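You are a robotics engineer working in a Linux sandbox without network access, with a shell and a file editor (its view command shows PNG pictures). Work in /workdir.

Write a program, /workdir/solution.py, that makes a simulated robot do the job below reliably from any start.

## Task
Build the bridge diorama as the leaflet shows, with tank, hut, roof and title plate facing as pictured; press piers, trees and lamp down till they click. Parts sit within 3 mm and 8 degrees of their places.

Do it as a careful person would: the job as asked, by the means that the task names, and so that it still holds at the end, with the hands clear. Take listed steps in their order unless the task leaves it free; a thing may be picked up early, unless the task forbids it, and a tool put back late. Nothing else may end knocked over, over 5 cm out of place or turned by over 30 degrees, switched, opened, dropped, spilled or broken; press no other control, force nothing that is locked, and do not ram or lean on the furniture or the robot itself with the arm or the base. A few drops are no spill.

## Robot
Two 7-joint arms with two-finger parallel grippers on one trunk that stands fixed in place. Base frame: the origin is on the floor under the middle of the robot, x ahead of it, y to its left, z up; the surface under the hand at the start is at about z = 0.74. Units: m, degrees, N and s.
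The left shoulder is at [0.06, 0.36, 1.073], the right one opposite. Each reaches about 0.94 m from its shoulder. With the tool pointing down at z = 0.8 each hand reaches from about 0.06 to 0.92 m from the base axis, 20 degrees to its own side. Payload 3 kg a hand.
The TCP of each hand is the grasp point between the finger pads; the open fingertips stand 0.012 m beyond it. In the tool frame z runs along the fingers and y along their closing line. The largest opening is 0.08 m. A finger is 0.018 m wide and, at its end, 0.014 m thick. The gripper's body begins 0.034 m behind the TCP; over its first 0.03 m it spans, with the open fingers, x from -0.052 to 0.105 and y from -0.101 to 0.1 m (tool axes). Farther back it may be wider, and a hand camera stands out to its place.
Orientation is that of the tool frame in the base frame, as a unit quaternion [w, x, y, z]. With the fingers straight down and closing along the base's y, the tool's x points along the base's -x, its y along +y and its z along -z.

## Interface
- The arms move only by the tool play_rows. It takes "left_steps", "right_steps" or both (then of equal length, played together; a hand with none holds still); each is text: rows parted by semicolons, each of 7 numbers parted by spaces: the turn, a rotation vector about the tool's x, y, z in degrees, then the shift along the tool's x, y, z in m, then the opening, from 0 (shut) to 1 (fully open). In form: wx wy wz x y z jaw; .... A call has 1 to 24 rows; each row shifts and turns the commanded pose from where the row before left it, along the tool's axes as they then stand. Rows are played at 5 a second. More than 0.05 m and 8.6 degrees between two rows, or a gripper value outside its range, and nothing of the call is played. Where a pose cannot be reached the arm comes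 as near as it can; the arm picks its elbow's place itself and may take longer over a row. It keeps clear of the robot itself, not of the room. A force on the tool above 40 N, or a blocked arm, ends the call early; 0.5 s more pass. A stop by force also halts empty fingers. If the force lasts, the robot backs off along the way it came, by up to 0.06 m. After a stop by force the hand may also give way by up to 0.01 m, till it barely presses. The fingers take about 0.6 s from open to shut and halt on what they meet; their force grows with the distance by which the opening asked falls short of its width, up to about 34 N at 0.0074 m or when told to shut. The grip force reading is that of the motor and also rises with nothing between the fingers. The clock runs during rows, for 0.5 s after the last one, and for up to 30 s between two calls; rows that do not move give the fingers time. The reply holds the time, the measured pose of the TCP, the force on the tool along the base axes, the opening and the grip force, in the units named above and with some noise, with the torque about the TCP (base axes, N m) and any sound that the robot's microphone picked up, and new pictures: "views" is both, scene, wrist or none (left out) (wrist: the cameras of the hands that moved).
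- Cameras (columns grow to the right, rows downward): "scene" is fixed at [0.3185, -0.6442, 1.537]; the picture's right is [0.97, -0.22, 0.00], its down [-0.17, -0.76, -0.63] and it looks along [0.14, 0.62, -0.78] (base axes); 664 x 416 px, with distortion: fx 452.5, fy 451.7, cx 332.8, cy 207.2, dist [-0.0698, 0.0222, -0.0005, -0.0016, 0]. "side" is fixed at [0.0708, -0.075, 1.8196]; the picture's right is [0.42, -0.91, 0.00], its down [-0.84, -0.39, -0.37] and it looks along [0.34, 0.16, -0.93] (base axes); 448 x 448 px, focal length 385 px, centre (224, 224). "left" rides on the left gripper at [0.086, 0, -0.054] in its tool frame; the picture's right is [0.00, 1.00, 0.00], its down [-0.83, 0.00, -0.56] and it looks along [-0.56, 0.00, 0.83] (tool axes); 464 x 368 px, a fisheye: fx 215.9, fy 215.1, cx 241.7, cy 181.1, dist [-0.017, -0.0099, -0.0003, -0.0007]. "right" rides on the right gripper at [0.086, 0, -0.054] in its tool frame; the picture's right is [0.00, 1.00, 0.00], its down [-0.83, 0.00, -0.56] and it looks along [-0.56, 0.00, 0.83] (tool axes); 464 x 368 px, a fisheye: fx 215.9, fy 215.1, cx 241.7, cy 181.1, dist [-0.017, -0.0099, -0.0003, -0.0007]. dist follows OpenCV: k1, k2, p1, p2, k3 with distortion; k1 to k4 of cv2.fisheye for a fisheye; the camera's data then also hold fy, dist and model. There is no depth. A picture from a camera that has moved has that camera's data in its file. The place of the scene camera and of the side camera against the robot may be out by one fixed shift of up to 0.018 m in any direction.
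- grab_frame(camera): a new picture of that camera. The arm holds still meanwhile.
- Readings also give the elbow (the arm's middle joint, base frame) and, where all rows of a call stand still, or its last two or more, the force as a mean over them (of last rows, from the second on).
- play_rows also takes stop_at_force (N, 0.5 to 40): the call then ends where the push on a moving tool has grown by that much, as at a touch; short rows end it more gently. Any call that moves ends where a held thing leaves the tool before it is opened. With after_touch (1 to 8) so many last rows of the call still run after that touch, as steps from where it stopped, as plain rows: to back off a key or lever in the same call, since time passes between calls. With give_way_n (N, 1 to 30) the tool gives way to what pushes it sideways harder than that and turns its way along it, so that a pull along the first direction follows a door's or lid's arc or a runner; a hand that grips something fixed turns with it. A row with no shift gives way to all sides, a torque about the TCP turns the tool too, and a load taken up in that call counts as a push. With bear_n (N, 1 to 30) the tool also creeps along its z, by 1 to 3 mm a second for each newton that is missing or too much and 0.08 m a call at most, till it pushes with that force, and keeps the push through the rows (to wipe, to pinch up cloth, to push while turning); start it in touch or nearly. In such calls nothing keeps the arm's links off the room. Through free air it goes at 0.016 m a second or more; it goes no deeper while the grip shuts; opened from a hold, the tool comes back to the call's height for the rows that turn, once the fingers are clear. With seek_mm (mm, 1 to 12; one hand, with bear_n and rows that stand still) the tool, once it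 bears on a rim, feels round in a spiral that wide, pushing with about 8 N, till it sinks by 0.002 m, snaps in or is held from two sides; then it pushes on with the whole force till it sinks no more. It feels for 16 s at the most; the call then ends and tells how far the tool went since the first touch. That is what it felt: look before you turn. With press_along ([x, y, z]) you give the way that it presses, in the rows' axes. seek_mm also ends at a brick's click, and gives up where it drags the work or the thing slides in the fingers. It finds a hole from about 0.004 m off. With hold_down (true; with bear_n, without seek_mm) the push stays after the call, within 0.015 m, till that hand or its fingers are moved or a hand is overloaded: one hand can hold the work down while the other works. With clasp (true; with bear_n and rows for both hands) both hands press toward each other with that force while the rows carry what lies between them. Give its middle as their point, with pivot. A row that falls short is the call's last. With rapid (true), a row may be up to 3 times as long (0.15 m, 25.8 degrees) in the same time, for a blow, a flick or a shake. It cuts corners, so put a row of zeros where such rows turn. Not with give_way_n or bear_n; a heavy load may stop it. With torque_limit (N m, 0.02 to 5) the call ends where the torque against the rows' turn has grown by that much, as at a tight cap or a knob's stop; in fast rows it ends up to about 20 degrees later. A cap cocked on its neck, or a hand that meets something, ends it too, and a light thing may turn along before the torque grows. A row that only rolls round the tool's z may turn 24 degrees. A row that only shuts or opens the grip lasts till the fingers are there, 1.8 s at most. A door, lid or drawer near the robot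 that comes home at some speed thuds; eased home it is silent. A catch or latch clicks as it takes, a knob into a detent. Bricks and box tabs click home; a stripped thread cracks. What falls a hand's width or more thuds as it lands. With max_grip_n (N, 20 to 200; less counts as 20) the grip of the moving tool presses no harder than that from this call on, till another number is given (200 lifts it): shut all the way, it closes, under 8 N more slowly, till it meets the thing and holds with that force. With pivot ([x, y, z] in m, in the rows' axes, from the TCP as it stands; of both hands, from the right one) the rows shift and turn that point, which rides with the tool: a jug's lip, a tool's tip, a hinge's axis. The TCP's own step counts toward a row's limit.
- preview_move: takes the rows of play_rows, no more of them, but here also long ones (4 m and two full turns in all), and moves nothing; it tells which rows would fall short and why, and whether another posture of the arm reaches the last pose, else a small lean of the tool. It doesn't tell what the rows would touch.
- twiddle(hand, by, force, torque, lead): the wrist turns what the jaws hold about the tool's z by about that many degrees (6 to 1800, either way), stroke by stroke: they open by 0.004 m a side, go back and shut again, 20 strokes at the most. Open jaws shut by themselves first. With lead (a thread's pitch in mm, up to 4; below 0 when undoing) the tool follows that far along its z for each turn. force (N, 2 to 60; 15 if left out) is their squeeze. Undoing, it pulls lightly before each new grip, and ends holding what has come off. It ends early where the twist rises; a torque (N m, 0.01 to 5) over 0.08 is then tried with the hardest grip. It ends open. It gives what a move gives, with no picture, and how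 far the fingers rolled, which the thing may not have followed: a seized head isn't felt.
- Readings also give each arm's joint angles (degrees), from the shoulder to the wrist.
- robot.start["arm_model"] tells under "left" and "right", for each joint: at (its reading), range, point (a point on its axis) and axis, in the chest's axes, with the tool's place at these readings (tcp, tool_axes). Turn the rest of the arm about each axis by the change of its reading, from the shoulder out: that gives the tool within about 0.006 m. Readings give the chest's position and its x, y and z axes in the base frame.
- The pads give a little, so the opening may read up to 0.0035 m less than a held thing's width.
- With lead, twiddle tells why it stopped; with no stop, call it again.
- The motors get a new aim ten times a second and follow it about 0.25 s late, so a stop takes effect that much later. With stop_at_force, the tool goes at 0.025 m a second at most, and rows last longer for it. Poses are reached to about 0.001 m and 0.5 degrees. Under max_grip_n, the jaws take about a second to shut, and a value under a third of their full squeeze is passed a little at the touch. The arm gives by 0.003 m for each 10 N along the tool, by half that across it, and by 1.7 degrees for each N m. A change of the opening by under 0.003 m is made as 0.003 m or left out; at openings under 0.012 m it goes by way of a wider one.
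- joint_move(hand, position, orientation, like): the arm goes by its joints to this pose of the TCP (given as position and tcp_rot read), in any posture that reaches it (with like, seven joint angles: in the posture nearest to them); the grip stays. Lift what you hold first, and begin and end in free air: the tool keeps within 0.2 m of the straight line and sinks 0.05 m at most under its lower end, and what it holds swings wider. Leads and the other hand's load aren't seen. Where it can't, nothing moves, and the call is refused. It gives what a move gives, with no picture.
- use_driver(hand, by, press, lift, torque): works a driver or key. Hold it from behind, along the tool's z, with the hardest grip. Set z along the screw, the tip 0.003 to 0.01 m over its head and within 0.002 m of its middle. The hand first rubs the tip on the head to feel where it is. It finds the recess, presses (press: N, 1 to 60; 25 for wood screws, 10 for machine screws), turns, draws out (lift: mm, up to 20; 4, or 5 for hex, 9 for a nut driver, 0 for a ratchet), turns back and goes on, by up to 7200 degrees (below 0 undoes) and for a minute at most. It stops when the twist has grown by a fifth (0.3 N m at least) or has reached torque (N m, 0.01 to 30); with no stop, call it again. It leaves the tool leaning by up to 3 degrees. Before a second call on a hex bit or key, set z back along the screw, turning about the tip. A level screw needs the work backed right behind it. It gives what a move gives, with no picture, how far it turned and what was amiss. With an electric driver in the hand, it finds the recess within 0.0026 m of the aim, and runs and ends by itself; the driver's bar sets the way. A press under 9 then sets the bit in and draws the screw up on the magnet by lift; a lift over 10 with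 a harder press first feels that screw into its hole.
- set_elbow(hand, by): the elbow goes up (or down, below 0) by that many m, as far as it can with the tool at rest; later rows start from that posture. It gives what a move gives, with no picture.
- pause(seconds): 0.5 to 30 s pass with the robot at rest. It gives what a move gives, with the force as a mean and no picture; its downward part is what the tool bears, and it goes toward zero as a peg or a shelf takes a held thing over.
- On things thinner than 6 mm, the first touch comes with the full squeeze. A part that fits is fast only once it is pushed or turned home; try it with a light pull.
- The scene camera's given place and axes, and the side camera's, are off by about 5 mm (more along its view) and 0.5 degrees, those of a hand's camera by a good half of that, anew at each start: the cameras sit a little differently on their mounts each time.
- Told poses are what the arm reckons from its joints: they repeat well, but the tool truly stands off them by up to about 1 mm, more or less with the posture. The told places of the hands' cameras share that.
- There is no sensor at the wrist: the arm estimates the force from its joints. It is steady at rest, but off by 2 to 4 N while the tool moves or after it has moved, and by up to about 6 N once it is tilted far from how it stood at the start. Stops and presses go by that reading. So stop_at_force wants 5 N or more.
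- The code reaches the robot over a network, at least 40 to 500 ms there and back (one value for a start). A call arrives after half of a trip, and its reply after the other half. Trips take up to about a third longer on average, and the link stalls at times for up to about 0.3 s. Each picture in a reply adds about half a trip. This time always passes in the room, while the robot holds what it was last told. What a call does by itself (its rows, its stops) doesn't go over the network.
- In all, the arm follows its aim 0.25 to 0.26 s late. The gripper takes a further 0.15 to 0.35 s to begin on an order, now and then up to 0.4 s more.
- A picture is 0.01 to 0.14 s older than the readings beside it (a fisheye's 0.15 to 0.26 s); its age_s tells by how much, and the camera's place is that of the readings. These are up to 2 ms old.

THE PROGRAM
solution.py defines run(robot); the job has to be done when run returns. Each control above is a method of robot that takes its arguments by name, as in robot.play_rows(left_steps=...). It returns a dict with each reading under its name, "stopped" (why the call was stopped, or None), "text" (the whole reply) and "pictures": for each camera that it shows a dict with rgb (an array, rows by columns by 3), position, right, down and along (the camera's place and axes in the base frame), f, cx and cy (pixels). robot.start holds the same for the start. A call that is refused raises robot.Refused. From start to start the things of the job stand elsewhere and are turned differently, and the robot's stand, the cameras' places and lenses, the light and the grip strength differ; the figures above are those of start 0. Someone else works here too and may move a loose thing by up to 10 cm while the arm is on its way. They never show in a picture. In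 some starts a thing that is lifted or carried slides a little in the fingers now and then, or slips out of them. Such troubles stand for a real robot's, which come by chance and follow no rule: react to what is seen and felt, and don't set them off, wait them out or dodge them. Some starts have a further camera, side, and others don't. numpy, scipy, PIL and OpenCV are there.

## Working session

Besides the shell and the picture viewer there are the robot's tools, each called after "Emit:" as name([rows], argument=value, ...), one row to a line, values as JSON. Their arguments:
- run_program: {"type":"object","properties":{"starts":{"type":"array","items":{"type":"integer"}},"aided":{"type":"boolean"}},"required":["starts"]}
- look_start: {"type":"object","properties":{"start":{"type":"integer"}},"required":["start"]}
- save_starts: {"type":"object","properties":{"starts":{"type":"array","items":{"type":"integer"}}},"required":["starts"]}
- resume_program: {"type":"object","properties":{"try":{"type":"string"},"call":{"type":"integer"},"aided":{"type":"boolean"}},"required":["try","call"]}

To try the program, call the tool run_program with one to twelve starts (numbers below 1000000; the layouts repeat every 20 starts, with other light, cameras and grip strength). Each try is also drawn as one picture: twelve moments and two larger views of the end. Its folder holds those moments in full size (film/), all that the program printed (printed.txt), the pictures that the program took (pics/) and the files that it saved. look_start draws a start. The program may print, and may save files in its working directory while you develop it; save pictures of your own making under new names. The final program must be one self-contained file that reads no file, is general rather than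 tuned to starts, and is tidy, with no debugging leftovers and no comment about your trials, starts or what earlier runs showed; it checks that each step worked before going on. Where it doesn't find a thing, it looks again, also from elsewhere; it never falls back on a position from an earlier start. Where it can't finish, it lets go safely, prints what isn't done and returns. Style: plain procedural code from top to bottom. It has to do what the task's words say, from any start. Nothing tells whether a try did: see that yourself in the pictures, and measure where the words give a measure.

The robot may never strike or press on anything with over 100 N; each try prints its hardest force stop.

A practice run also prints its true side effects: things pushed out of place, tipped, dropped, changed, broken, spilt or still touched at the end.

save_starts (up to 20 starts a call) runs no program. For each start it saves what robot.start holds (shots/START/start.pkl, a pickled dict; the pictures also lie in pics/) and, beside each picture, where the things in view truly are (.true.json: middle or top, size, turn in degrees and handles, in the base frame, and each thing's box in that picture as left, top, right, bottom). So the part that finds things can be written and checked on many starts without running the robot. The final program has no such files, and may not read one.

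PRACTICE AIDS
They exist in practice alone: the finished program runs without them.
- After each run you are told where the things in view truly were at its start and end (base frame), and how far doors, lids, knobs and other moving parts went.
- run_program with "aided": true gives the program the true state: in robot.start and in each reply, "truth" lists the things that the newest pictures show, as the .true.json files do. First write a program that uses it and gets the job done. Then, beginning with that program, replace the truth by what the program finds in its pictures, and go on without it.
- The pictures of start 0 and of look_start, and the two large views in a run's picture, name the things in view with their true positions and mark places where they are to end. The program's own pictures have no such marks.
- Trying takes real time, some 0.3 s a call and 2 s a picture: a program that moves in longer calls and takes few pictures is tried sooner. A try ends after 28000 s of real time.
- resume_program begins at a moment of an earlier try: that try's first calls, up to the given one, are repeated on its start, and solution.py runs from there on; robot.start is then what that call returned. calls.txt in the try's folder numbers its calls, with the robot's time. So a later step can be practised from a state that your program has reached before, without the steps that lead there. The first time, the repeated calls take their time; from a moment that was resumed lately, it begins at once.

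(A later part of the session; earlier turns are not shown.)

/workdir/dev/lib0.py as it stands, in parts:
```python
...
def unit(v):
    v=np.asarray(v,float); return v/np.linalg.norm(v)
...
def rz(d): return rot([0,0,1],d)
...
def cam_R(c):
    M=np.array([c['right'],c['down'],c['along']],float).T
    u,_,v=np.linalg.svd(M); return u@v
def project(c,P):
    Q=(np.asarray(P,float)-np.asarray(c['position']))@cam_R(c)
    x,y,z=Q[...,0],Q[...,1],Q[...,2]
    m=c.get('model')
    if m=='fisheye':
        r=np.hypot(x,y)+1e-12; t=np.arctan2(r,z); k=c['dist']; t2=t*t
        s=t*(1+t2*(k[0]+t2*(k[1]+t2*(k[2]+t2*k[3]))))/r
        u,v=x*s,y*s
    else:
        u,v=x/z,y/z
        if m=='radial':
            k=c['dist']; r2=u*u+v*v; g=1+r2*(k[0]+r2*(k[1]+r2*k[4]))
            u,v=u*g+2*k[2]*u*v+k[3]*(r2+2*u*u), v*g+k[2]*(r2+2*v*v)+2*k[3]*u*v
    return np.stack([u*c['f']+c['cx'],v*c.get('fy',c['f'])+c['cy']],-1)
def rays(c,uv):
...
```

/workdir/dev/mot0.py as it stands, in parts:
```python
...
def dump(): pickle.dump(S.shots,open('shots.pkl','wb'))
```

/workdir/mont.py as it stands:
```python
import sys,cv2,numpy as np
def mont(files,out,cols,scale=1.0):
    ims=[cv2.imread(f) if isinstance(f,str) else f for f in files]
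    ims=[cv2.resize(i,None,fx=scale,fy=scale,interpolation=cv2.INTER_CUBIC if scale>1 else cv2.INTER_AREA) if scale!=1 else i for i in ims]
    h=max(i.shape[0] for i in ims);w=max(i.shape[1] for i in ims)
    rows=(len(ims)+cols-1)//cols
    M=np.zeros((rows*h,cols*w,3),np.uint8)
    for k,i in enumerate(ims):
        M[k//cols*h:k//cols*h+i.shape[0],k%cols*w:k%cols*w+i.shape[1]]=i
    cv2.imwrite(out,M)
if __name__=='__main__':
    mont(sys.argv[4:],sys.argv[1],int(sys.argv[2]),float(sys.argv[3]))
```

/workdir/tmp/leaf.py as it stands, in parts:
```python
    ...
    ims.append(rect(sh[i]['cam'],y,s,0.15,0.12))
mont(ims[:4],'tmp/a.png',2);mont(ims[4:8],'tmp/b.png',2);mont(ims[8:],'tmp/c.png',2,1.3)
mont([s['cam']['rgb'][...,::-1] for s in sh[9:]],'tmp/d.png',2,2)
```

View /workdir/runs/004_start0/film.png

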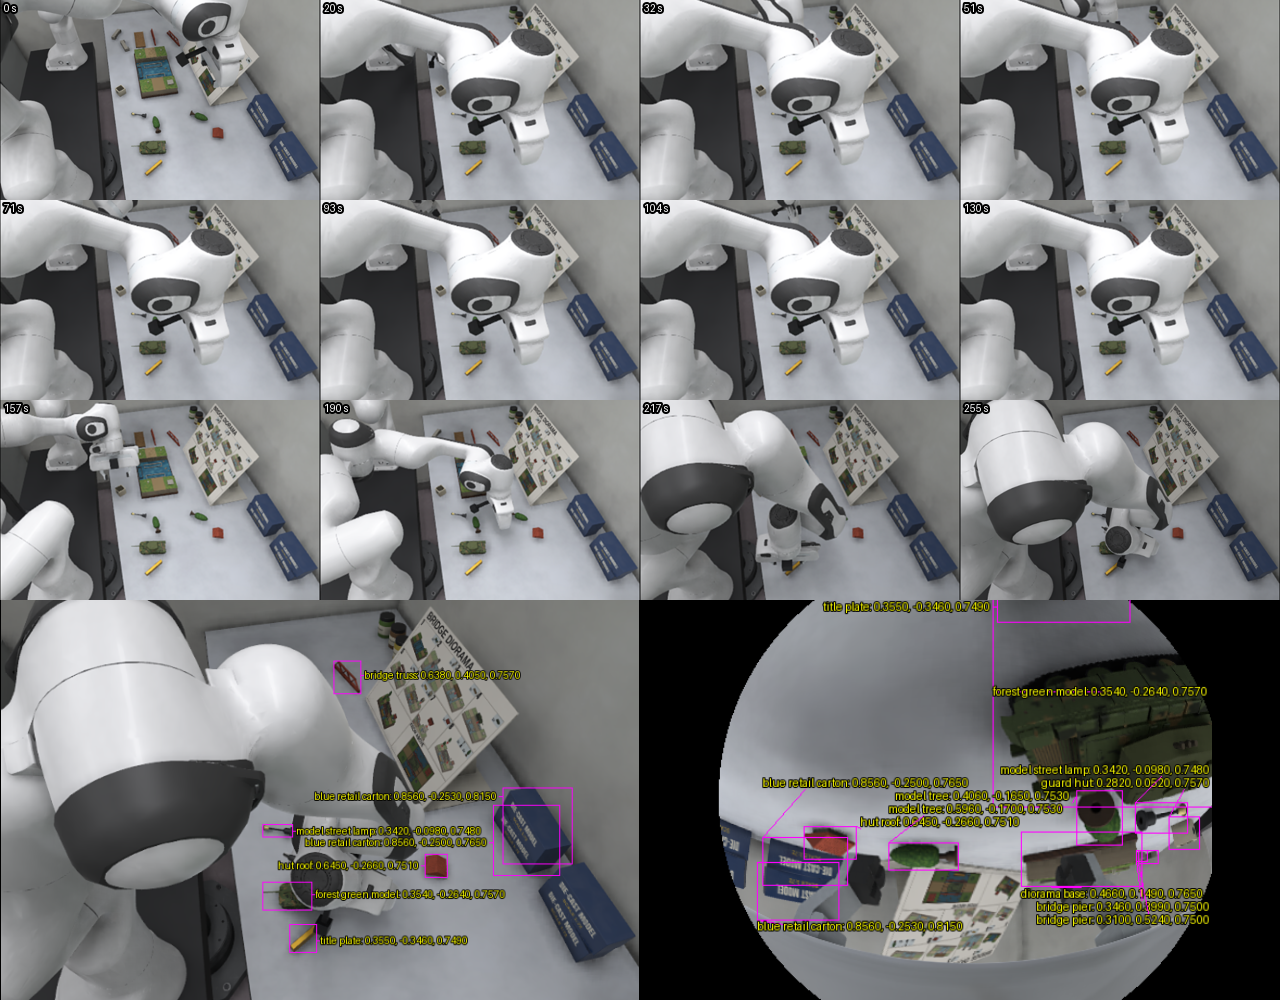

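```bash
cd /workdir; cat > tmp/v.py <<'E'
import sys; sys.path.insert(0,'dev'); sys.path.insert(0,'.')
from lib0 import *
from mont import mont
def gam(im,g=0.7): return np.clip(255*(im/255.)**g,0,255).astype(np.uint8)
def pin(c,tgt,half,n=400):
    """virtual pinhole view centred on tgt, world z up"""
    p=np.array(c['position']); d=np.array(tgt)-p; L=np.linalg.norm(d); d/=L
    r=np.cross(d,[0,0,1.]) if abs(d[2])<0.97 else -np.array(c['right'])+d*(d@np.array(c['right'])); r=unit(r); u=np.cross(d,r)
    g=(np.arange(n)-n/2+.5)/(n/2)*half
    P=np.array(tgt)+g[None,:,None]*r+g[:,None,None]*u
    uv=project(c,P).astype(np.float32)
    return gam(cv2.remap(c['rgb'][...,::-1],uv[...,0],uv[...,1],cv2.INTER_LANCZOS4))
if __name__=='__main__':
    sh=pickle.load(open('runs/004_start0/shots.pkl','rb'))
    T=dict(pier=([0.346,0.399,0.75],.055),pier2=([0.31,0.524,0.75],.055),deck=([0.441,0.447,0.745],.085),truss=([0.524,0.446,0.757],.085),hut=([0.282,0.052,0.757],.035),lamp=([0.342,-0.098,0.748],.042),tree=([0.406,-0.165,0.753],.048),tank=([0.354,-0.264,0.757],.075),plate=([0.355,-0.346,0.749],.05))
    def sel(tags):
        out=[]
        for i,s in enumerate(sh):
            if s['tag'] in tags:
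                im=pin(s['cam'],*T[s['tag']]); cv2.putText(im,str(i),(3,15),0,.5,(0,255,255)); out.append(im)
        return out
    a=sel(['pier','pier2']); mont([a[i] for i in (0,1,3,6,7)]+sel(['deck'])[:3]+sel(['truss'])[:4],'tmp/a.png',4)
    mont(sel(['hut'])[:4]+sel(['lamp'])[:3]+sel(['tree'])[:2]+sel(['tank'])[:3]+sel(['plate'])[1:5],'tmp/b.png',4)
    mont([gam(sh[i]['cam']['rgb'][...,::-1]) for i in (0,3,6,7,12,14)],'tmp/c.png',3,1.4)
E
python3 tmp/v.py
```

```text
(no output)
```

View /workdir/tmp/a.png

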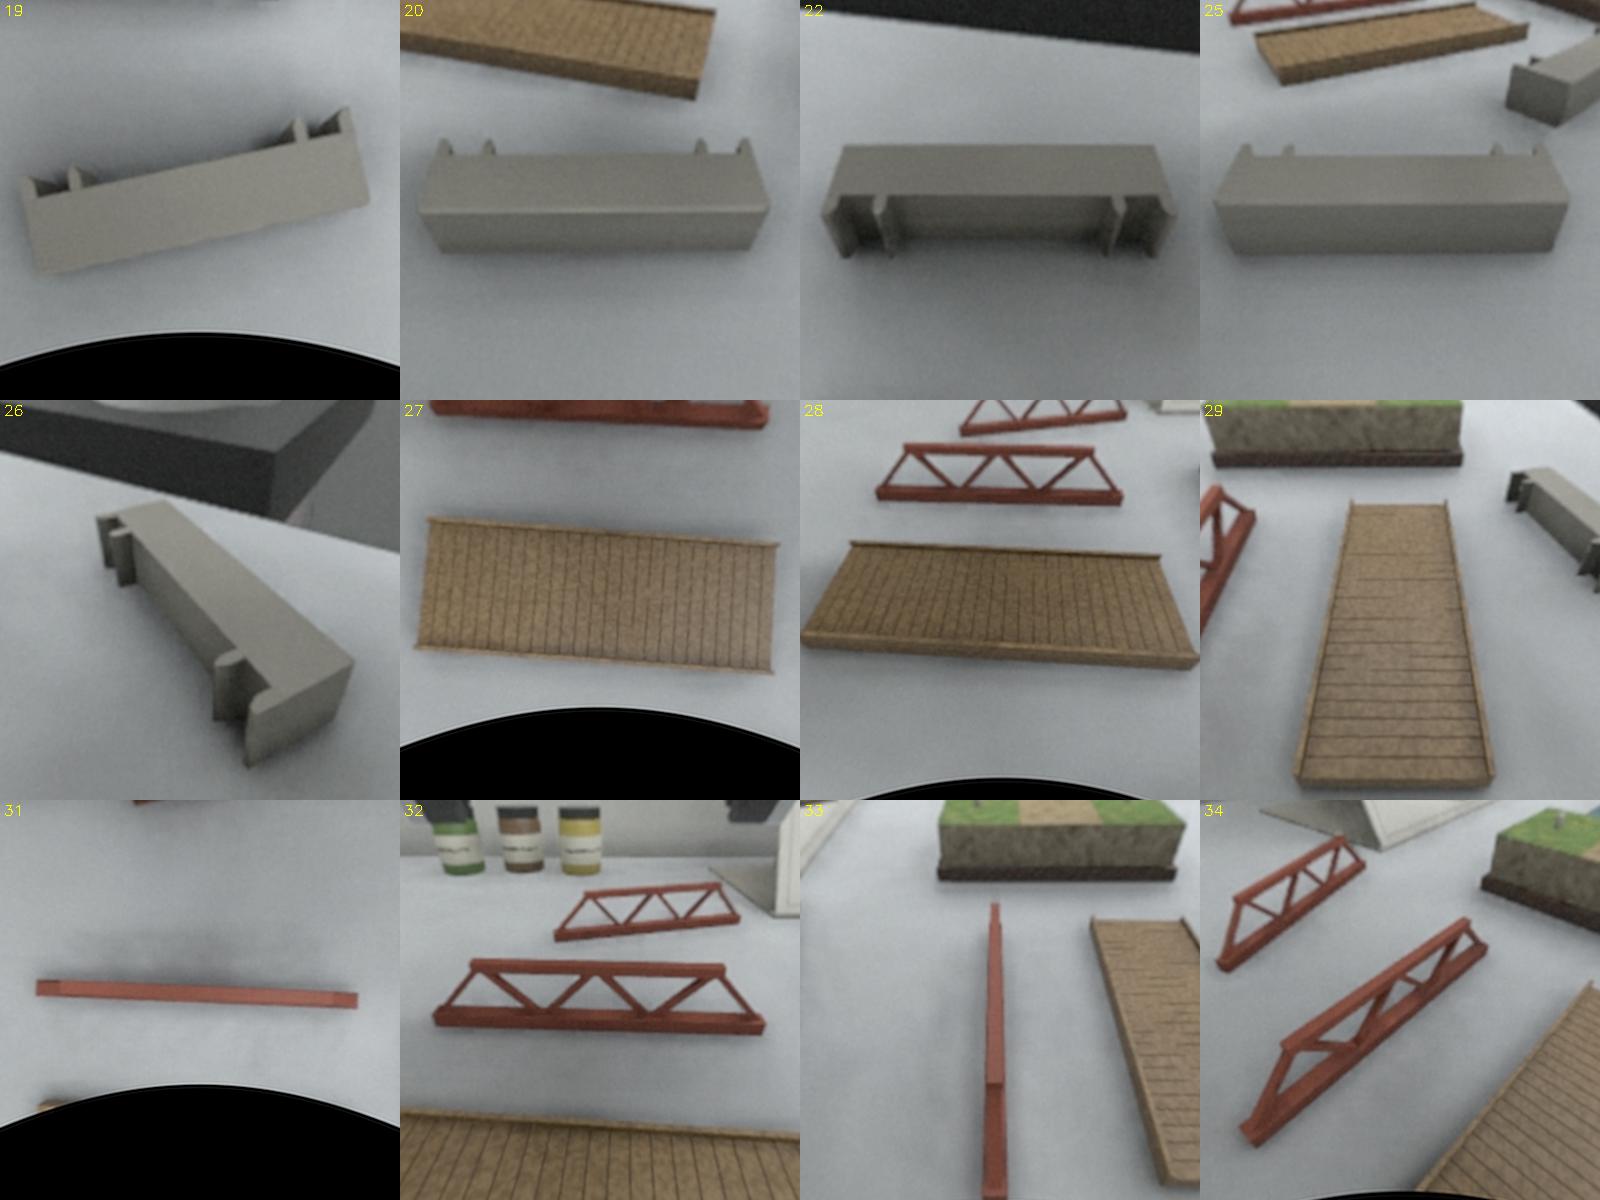

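View /workdir/tmp/b.png

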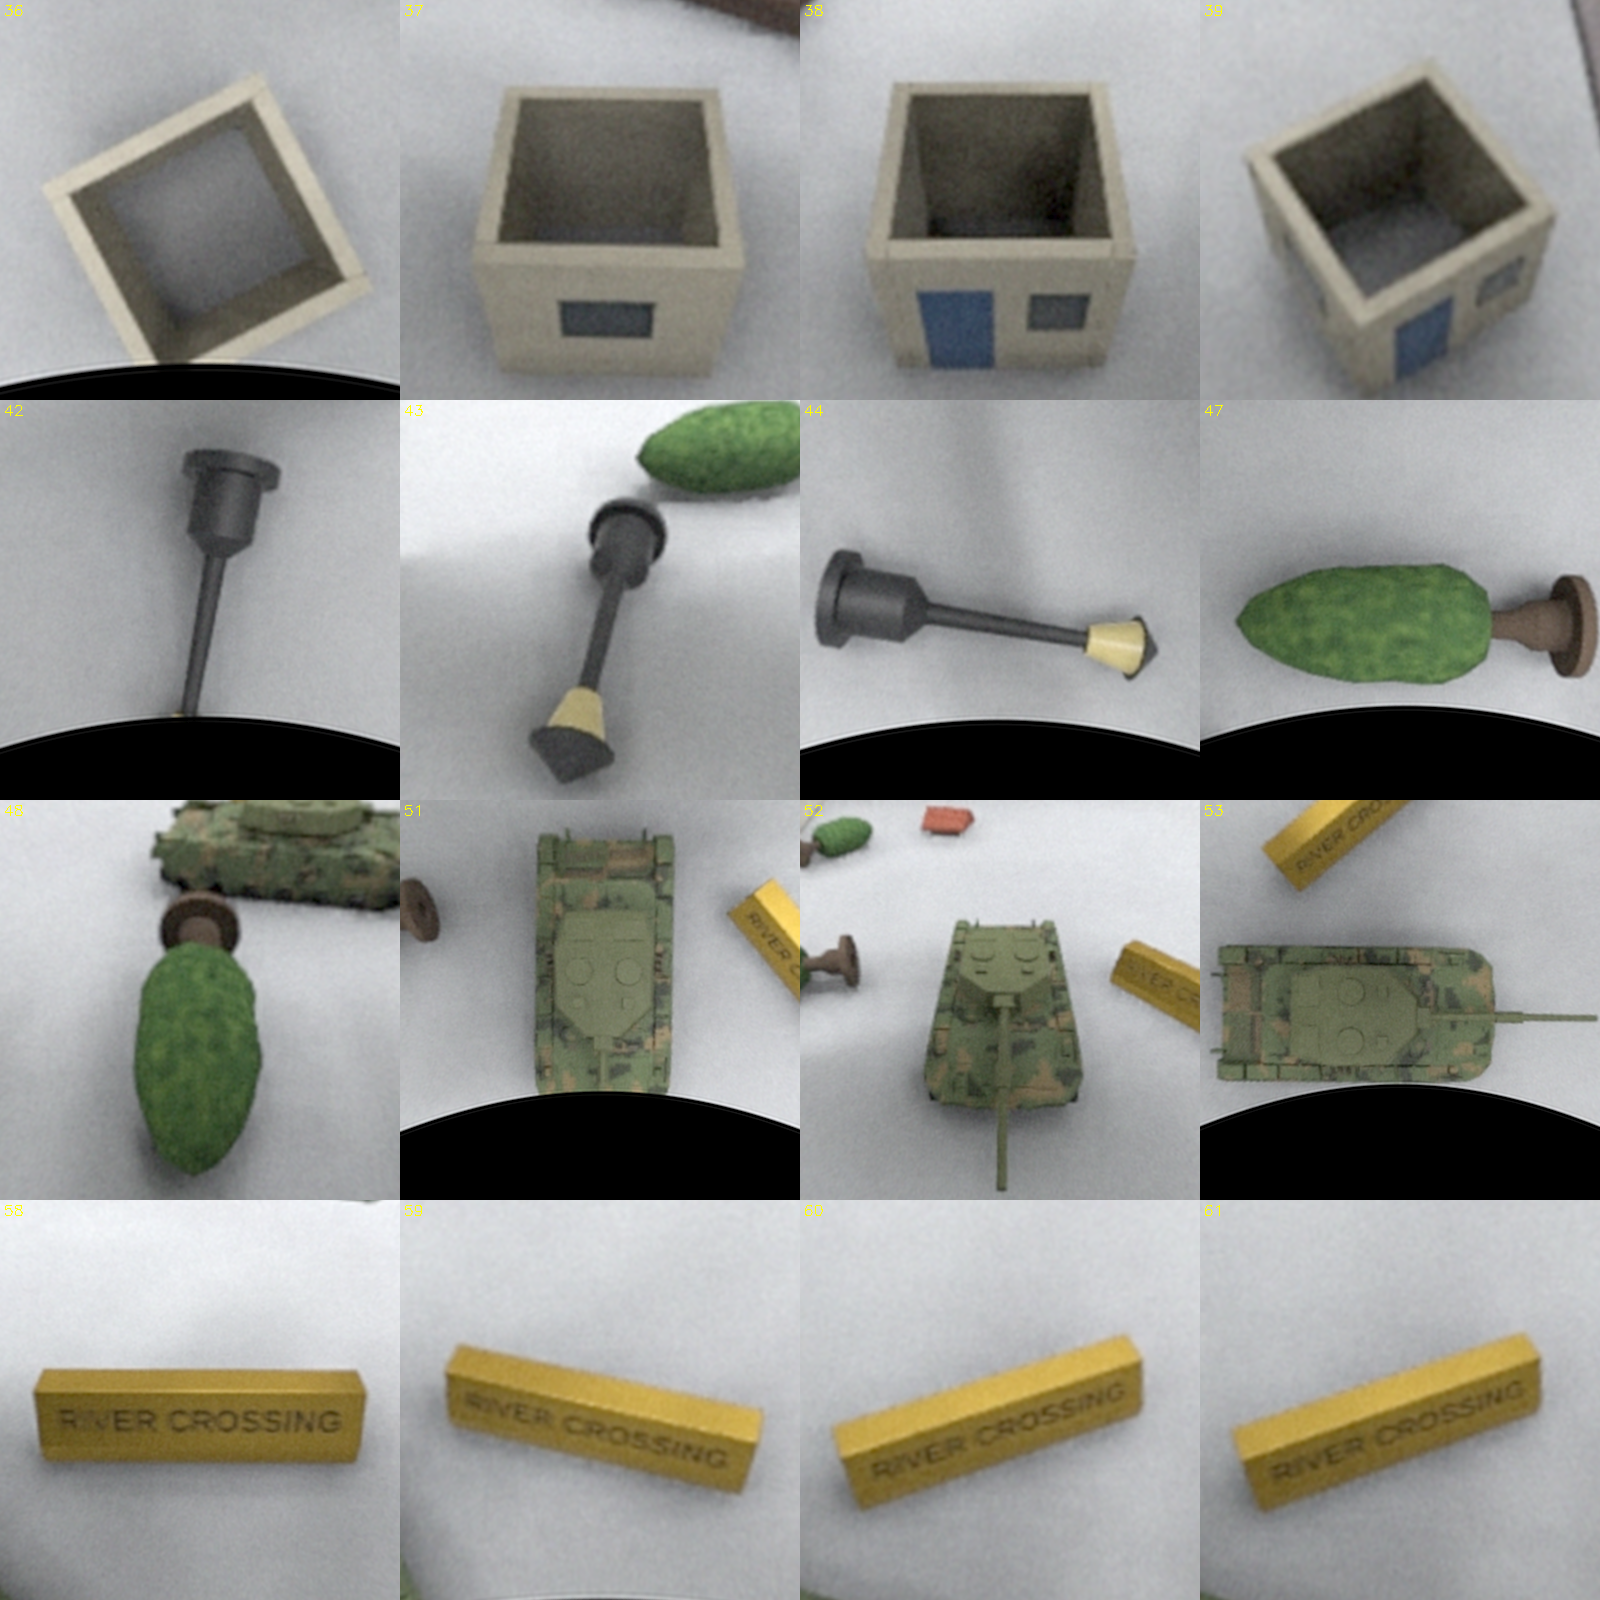

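View /workdir/tmp/c.png

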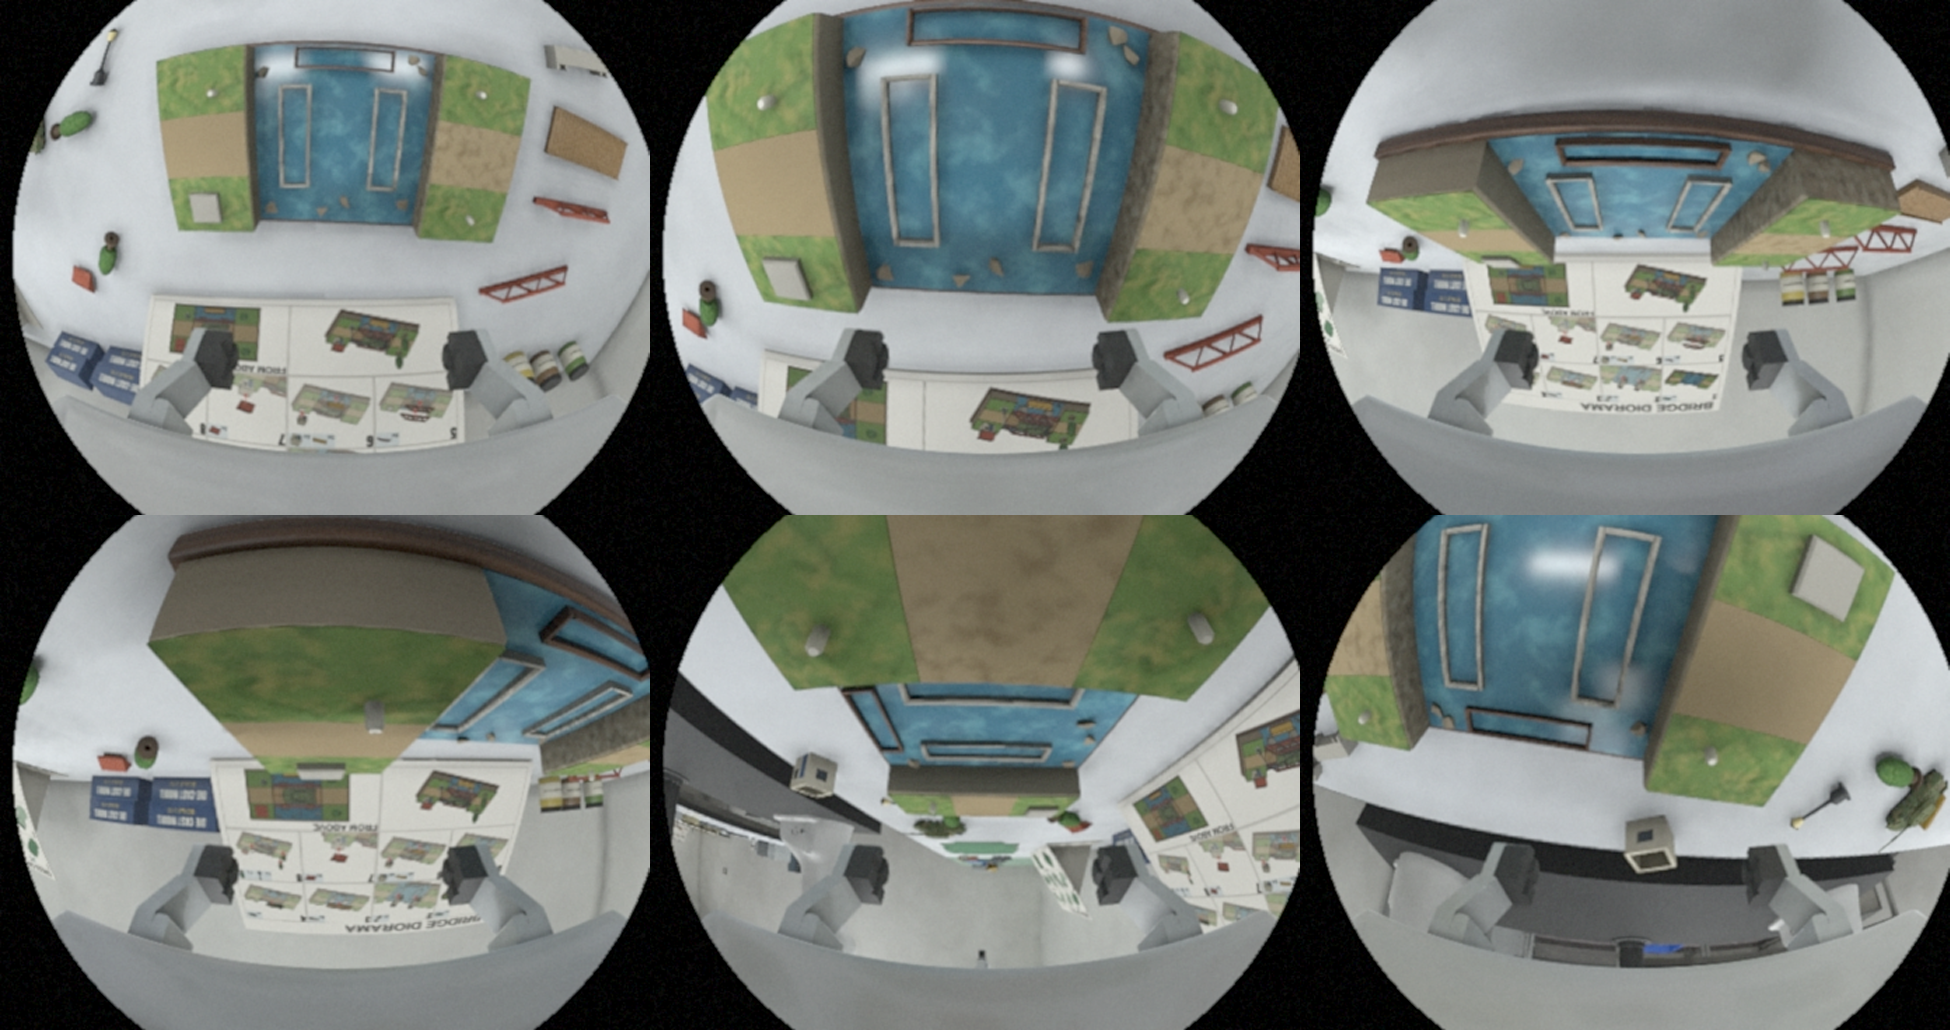

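```bash
cd /workdir
cat > dev/meas.py <<'E'
# measuring tool: parametric models fitted to many views
import sys; sys.path.insert(0,'dev'); sys.path.insert(0,'.'); sys.path.insert(0,'tmp')
from lib0 import *
from scipy.spatial import ConvexHull
from mont import mont
from v import pin,gam
def box(x0,x1,y0,y1,z0,z1): return [(x,y,z) for x in(x0,x1) for y in(y0,y1) for z in(z0,z1)]
def lathe(prof,x=0,y=0,n=20): return [(x+r*math.cos(a),y+r*math.sin(a),z) for r,z in prof for a in np.arange(n)*2*math.pi/n]
def build(solids):
    N=[];D=[];first=[];E=[];V=[];own=[]
    for k,pts in enumerate(solids):
        P=np.array(pts,float)/1000; h=ConvexHull(P); first.append(len(N)); ids=[]; loc=[]
        for e in h.equations:
            m=[i for i,f in enumerate(loc) if f[:3]@e[:3]>0.99999 and abs(f[3]-e[3])<1e-6]
            if not m: loc.append(e); m=[len(loc)-1]
            ids.append(m[0]+first[-1])
        N+=[f[:3] for f in loc]; D+=[f[3] for f in loc]; own+=[k]*len(loc)
        for i,s in enumerate(h.simplices):
            for j,nb in enumerate(h.neighbors[i]):
                if ids[i]<ids[nb]: a,b=np.delete(s,j); E.append((a+len(V),b+len(V),ids[i],ids[nb]))
        V+=list(P)
    return dict(N=np.array(N),D=np.array(D),first=np.array(first),E=np.array(E),V=np.array(V),own=np.array(own))
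def verts(solids): return np.concatenate([np.array(s,float) for s in solids])/1000
def cast(m,o,d):
    den=d@m['N'].T; num=-(m['N']@o+m['D']); den=np.where(np.abs(den)<1e-9,1e-9,den); t=num/den
    tin=np.where(den<0,t,-1e9); a=np.maximum.reduceat(tin,m['first'],axis=1); b=np.minimum.reduceat(np.where(den>0,t,1e9),m['first'],axis=1)
    a=np.where((a<b)&(a>0),a,9); s=a.argmin(1); th=a.min(1)
    f=np.where(m['own'][None]==s[:,None],tin,-1e9).argmax(1)
    return th,np.where(th<9,f,-1)
def T_(p,R): T=np.eye(4);T[:3,:3]=R;T[:3,3]=p;return T
def app(T,P): return P@T[:3,:3].T+T[:3,3]
def corr(c,x):
    R=cam_R(c); d=dict(c); d['position']=np.array(c['position'])+R@x[:3]/1000; R=R@Rot.from_rotvec(np.radians(x[3:6])).as_matrix()
    d['right'],d['down'],d['along']=R.T
    if len(x)>6: d['f']=c['f']*(1+x[6]/100); d['fy']=c['fy']*(1+x[6]/100)
    return d
def valid(uv,fingers=True):
    u,v=uv[:,0],uv[:,1]
    ok=(np.hypot(u-241.7,v-181.1)<222)&(v>4)&(u<459)&(v<305)
    if fingers: ok&=~((v>226)&((u<170)|(u>313)))
    return ok
def samples(m,T,c,col=None,fingers=True,step=2.5):
    o=T[:3,:3].T@(c['position']-T[:3,3]); E=m['E']; V=m['V']
    fr=m['N']@o+m['D']>0; f1,f2=fr[E[:,2]],fr[E[:,3]]
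    sharp=(m['N'][E[:,2]]*m['N'][E[:,3]]).sum(1)<0.85
    E=E[(f1!=f2)|(f1&sharp)]
    L=np.linalg.norm(project(c,app(T,V[E[:,0]]))-project(c,app(T,V[E[:,1]])),axis=1)
    n=np.round(L/step).astype(int); e=np.repeat(np.arange(len(E)),n); t=(np.arange(len(e))-np.repeat(np.cumsum(n)-n,n)+.5)/n[e]
    a,b=E[e,0],E[e,1]; P=V[a]+(V[b]-V[a])*t[:,None]
    uv=project(c,app(T,P)); tg=project(c,app(T,P+(V[b]-V[a])*1e-3))-uv; tg/=np.linalg.norm(tg,axis=1,keepdims=True); nr=np.c_[-tg[:,1],tg[:,0]]
    k=valid(uv,fingers); a,b,t,P,uv,nr=[x[k] for x in(a,b,t,P,uv,nr)]
    d=P-o; L=np.linalg.norm(d,axis=1); k=cast(m,o,d/L[:,None])[0]>L-3e-4
    h=[cast(m,o,rays(c,uv+s*nr)@T[:3,:3]) for s in(-0.3,0.3,-1.6,1.6)]
    Nn=np.vstack([m['N'],[0,0,0]]); own=np.r_[m['own'],-1]; cl=np.r_[col if col is not None else np.zeros(len(m['first'])),-1]
    diff=lambda p,q,j:((Nn[p[1]]*Nn[q[1]]).sum(1)<0.85)&(p[1]!=q[1])|(cl[own[p[1]]]!=cl[own[q[1]]])|(np.abs(p[0]-q[0])>j)
    k&=diff(h[0],h[1],0.003)&(cl[own[h[0][1]]]==cl[own[h[2][1]]])&(cl[own[h[1][1]]]==cl[own[h[3][1]]])
    return [x[k] for x in(a,b,t,uv,nr)]
def peaks(c,uv,nr,R):
    im=np.sqrt(c['rgb'].astype(np.float32)+4); d=np.arange(-R-2,R+2.01,0.25); tg=np.c_[nr[:,1],-nr[:,0]]; p=0
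    for s in(-1.2,0,1.2):
        q=(uv[:,None]+nr[:,None]*d[None,:,None]+tg[:,None]*s).astype(np.float32); p=p+cv2.remap(im,q[...,0],q[...,1],cv2.INTER_CUBIC)/3
    from scipy.ndimage import gaussian_filter1d
    g=np.linalg.norm(gaussian_filter1d(p,2.5,axis=1,order=1),axis=2)*4
    pk=np.zeros_like(g,bool); pk[:,1:-1]=(g[:,1:-1]>=g[:,2:])&(g[:,1:-1]>g[:,:-2]); pk&=np.abs(d)<=R
    s=np.where(pk,np.minimum(g,1.0)*np.exp(-.5*(d/(R*0.6))**2),0); i=np.clip(s.argmax(1),1,len(d)-2); r=np.arange(len(i))
    den=g[r,i-1]-2*g[r,i]+g[r,i+1]; off=d[i]+0.125*np.clip((g[r,i-1]-g[r,i+1])/np.minimum(den,-1e-6),-2,2)
    return off,np.where(s.max(1)>0,np.clip((g[r,i]-0.15)/0.4,0,1),0)
def fit(fn,par,free,cams,cal=None,free_cal=False,Rs=(6,5,4,3,3,2,2,2),col=None,pose=None,perview=0,fingers=True,quiet=False):
    """par has X,Y,Z (mm), yaw; perview: sigma mm of each picture's own shift"""
    cal=np.zeros(7) if cal is None else np.array(cal,float); pv=np.zeros((len(cams),3))
    pose=pose or (lambda p:T_(np.array([p['X'],p['Y'],p['Z']])/1000,rz(p['yaw'])))
    def cam(i,cal=None,pvi=None):
        c=corr(cams[i],cal); c['position']=c['position']+pvi/1000; return c
    for R in Rs:
        m=build(fn(par)); T=pose(par); W=app(T,m['V']); Ws=[]
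        for k in free: q=dict(par); q[k]+=0.01; Ws.append(app(pose(q),verts(fn(q))))
        n=len(free)+7+3*len(cams); H=np.zeros((n,n)); g=np.zeros(n); st=[]
        for i in range(len(cams)):
            c=cam(i,cal,pv[i]); a,b,t,uv,nr=samples(m,T,c,col,fingers)
            if len(a)<5: continue
            off,w=peaks(c,uv,nr,R); pt=lambda W:W[a]+(W[b]-W[a])*t[:,None]
            J=np.zeros((len(a),n)); dn=lambda c,W:((project(c,pt(W))-uv)*nr).sum(1)/0.01
            for j,Wk in enumerate(Ws): J[:,j]=dn(c,Wk)
            for j in range(7): J[:,len(free)+j]=dn(cam(i,cal+np.eye(7)[j]*0.01,pv[i]),W) if free_cal else 0
            for j in range(3): J[:,len(free)+7+3*i+j]=dn(cam(i,cal,pv[i]+np.eye(3)[j]*0.01),W)
            w=w/(1+(off/(R*0.3))**2); H+=J.T@(J*w[:,None]); g+=J.T@(w*off); st.append(np.median(np.abs(off[w>0.1])))
        pr=np.r_[np.ones(len(free))*0.3,np.ones(6)*0.3,1e9 if free_cal!=2 else 1,np.ones(3*len(cams))*(10/perview**2 if perview else 1e9)]
        g[len(free)+7:]-=pr[len(free)+7:]*pv.ravel()
        x=np.linalg.solve(H+np.diag(pr),g)
        for j,k in enumerate(free): par[k]+=x[j]
        cal+=x[len(free):len(free)+7]; pv+=x[len(free)+7:].reshape(-1,3)
    if not quiet: print({k:round(float(par[k]),2) for k in free},'\ncal',np.round(cal,2),'res',np.round(st,2)); 
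    if perview and not quiet: print('pv',np.round(pv,1).tolist())
    return par,cal,[cam(i,cal,pv[i]) for i in range(len(cams))],build(fn(par)),pose(par)
def overlay(c,m,T,tgt,half,col=None,n=500,fingers=True):
    im=pin(c,tgt,half,n); a,b,t,uv,nr=samples(m,T,c,col,fingers,step=1.5); P=app(T,m['V'][a]+(m['V'][b]-m['V'][a])*t[:,None])
    p=np.array(c['position']); d=np.array(tgt)-p; L=np.linalg.norm(d); d/=L
    r=np.cross(d,[0,0,1.]) if abs(d[2])<0.97 else -np.array(c['right'])+d*(d@np.array(c['right'])); r=unit(r); u=np.cross(d,r)
    Q=P-p; xy=np.c_[Q@r,Q@u]/(Q@d)[:,None]*L/half*n/2+n/2-.5
    for x,y in np.round(xy).astype(int):
        if 0<=x<n and 0<=y<n: im[y,x]=(255,0,255)
    return im
E
cat > tmp/mbase.py <<'E'
import sys; sys.path.insert(0,'dev')
from meas import *
sh=pickle.load(open('runs/004_start0/shots.pkl','rb')); cams=[s['cam'] for s in sh if s['tag']=='base']
def frame(x,y,ix,iy,w,z0,z1):
    return [box(x-ix-w,x-ix,y-iy-w,y+iy+w,z0,z1),box(x+ix,x+ix+w,y-iy-w,y+iy+w,z0,z1),box(x-ix,x+ix,y-iy-w,y-iy,z0,z1),box(x-ix,x+ix,y+iy,y+iy+w,z0,z1)]
def base(p):
    s=[box(-162,162,-88,88,0,p['zp']),box(-p['bi'],p['bi'],-p['by'],p['by'],5,p['zw'])]
    for g in(-1,1):
        s+=[box(g*p['bi'],g*p['bo'],-p['by'],p['by'],5,p['zb']),box(g*p['bi'],g*p['bo'],-p['road'],p['road'],p['zb']-1,p['zb']+0.05)]
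        s+=frame(g*p['px'],0,p['pix'],p['piy'],p['pw'],5,p['pz'])
    s+=frame(0,p['ty'],p['tix'],p['tiy'],p['tw'],5,p['tz'])
    s+=[box(p['hx']-p['hw'],p['hx']+p['hw'],p['hy']-p['hw'],p['hy']+p['hw'],30,p['hz'])]
    for k in '123': s+=[lathe([(p['r'],30),(p['r'],p['z1']),(p['r2'],p['z2'])],p['x'+k],p['y'+k],16)]
    return s
col=[0,1]+[2,3,4,4,4,4]*2+[5]*4+[6,7,7,7]
p=dict(X=466,Y=149,Z=740,yaw=-93,zp=12,zw=13,bi=76,bo=160,by=85,zb=41,road=28,px=40,pix=11,piy=45,pw=2.5,pz=17,ty=-71.5,tix=39,tiy=8,tw=2,tz=17,hx=119.5,hy=57.4,hw=14.5,hz=45,r=3,z1=49,r2=1.5,z2=51,x1=101.5,y1=-45,x2=-108,y2=-55,x3=-121,y3=58)
p,cal,cs,m,T=fit(base,p,['X','Y','yaw','zb','zp'],cams,free_cal=True,col=col,Rs=(9,8,6,5,4,3))
p,cal,cs,m,T=fit(base,p,[k for k in p if k not in('Z',)],cams,cal,free_cal=2,col=col,perview=0.5,Rs=(4,3,3,2,2,2,1.5,1.5))
pickle.dump((p,cal),open('tmp/base0.pkl','wb'))
B=lambda x,y,z:app(T,np.array([x,y,z])/1000)
mont([overlay(cs[3],m,T,B(20,-45,15),0.05,col),overlay(cs[6],m,T,B(30,-60,15),0.04,col),overlay(cs[7],m,T,B(101,-45,45),0.012,col),overlay(cs[7],m,T,B(80,-80,20),0.035,col),overlay(cs[1],m,T,B(119,57,45),0.03,col),overlay(cs[12],m,T,B(-108,-55,45),0.012,col)],'tmp/a.png',3)
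E
time python3 tmp/mbase.py
```

```text
{'X': 467.3, 'Y': 149.18, 'yaw': -92.59, 'zb': 39.6, 'zp': 9.82} 
cal [-0.52 -0.74 -3.33 -0.24 -0.05  0.01 -0.  ] res [0.56 0.62 0.68 0.65 0.74 0.69 0.97 0.86 0.72 0.61 0.87 0.63 0.89 0.46
 0.67 0.69 0.47 0.56 0.66]
{'X': 467.44, 'Y': 149.12, 'yaw': -92.53, 'zp': 11.4, 'zw': 13.43, 'bi': 75.93, 'bo': 158.49, 'by': 84.32, 'zb': 40.91, 'road': 27.96, 'px': 40.01, 'pix': 10.4, 'piy': 44.46, 'pw': 3.35, 'pz': 18.36, 'ty': -71.41, 'tix': 38.91, 'tiy': 8.74, 'tw': 1.0, 'tz': 17.22, 'hx': 120.36, 'hy': 57.0, 'hw': 14.74, 'hz': 46.42, 'r': 2.96, 'z1': 49.79, 'r2': 1.94, 'z2': 50.9, 'x1': 102.0, 'y1': -46.5, 'x2': -108.19, 'y2': -56.15, 'x3': -122.12, 'y3': 57.98} 
cal [-0.36  0.2  -3.64 -0.14 -0.09 -0.09 -0.05] res [0.19 0.29 0.24 0.22 0.33 0.27 0.36 0.47 0.2  0.42 0.21 0.31 0.37 0.19
 0.32 0.27 0.18 0.27 0.37]
pv [[0.2, 0.9, 0.2], [0.2, -0.5, 0.3], [0.2, -0.0, 0.0], [0.0, -0.3, 0.1], [-0.3, -0.1, 0.2], [-0.4, 0.3, 0.1], [-0.3, -0.2, -0.6], [0.0, -0.3, -0.4], [-0.2, 0.0, -0.2], [0.3, 1.1, 0.0], [-0.7, -0.7, 0.0], [-0.1, -0.3, -0.2], [-0.2, -0.3, -0.4], [0.1, -0.2, 0.2], [0.3, -0.2, -0.0], [0.1, -0.0, -0.3], [0.2, 0.1, 0.6], [0.4, 0.5, 0.2], [0.1, 0.1, -0.2]]
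real	0m15.521s
user	0m27.817s
sys	0m2.644s
```

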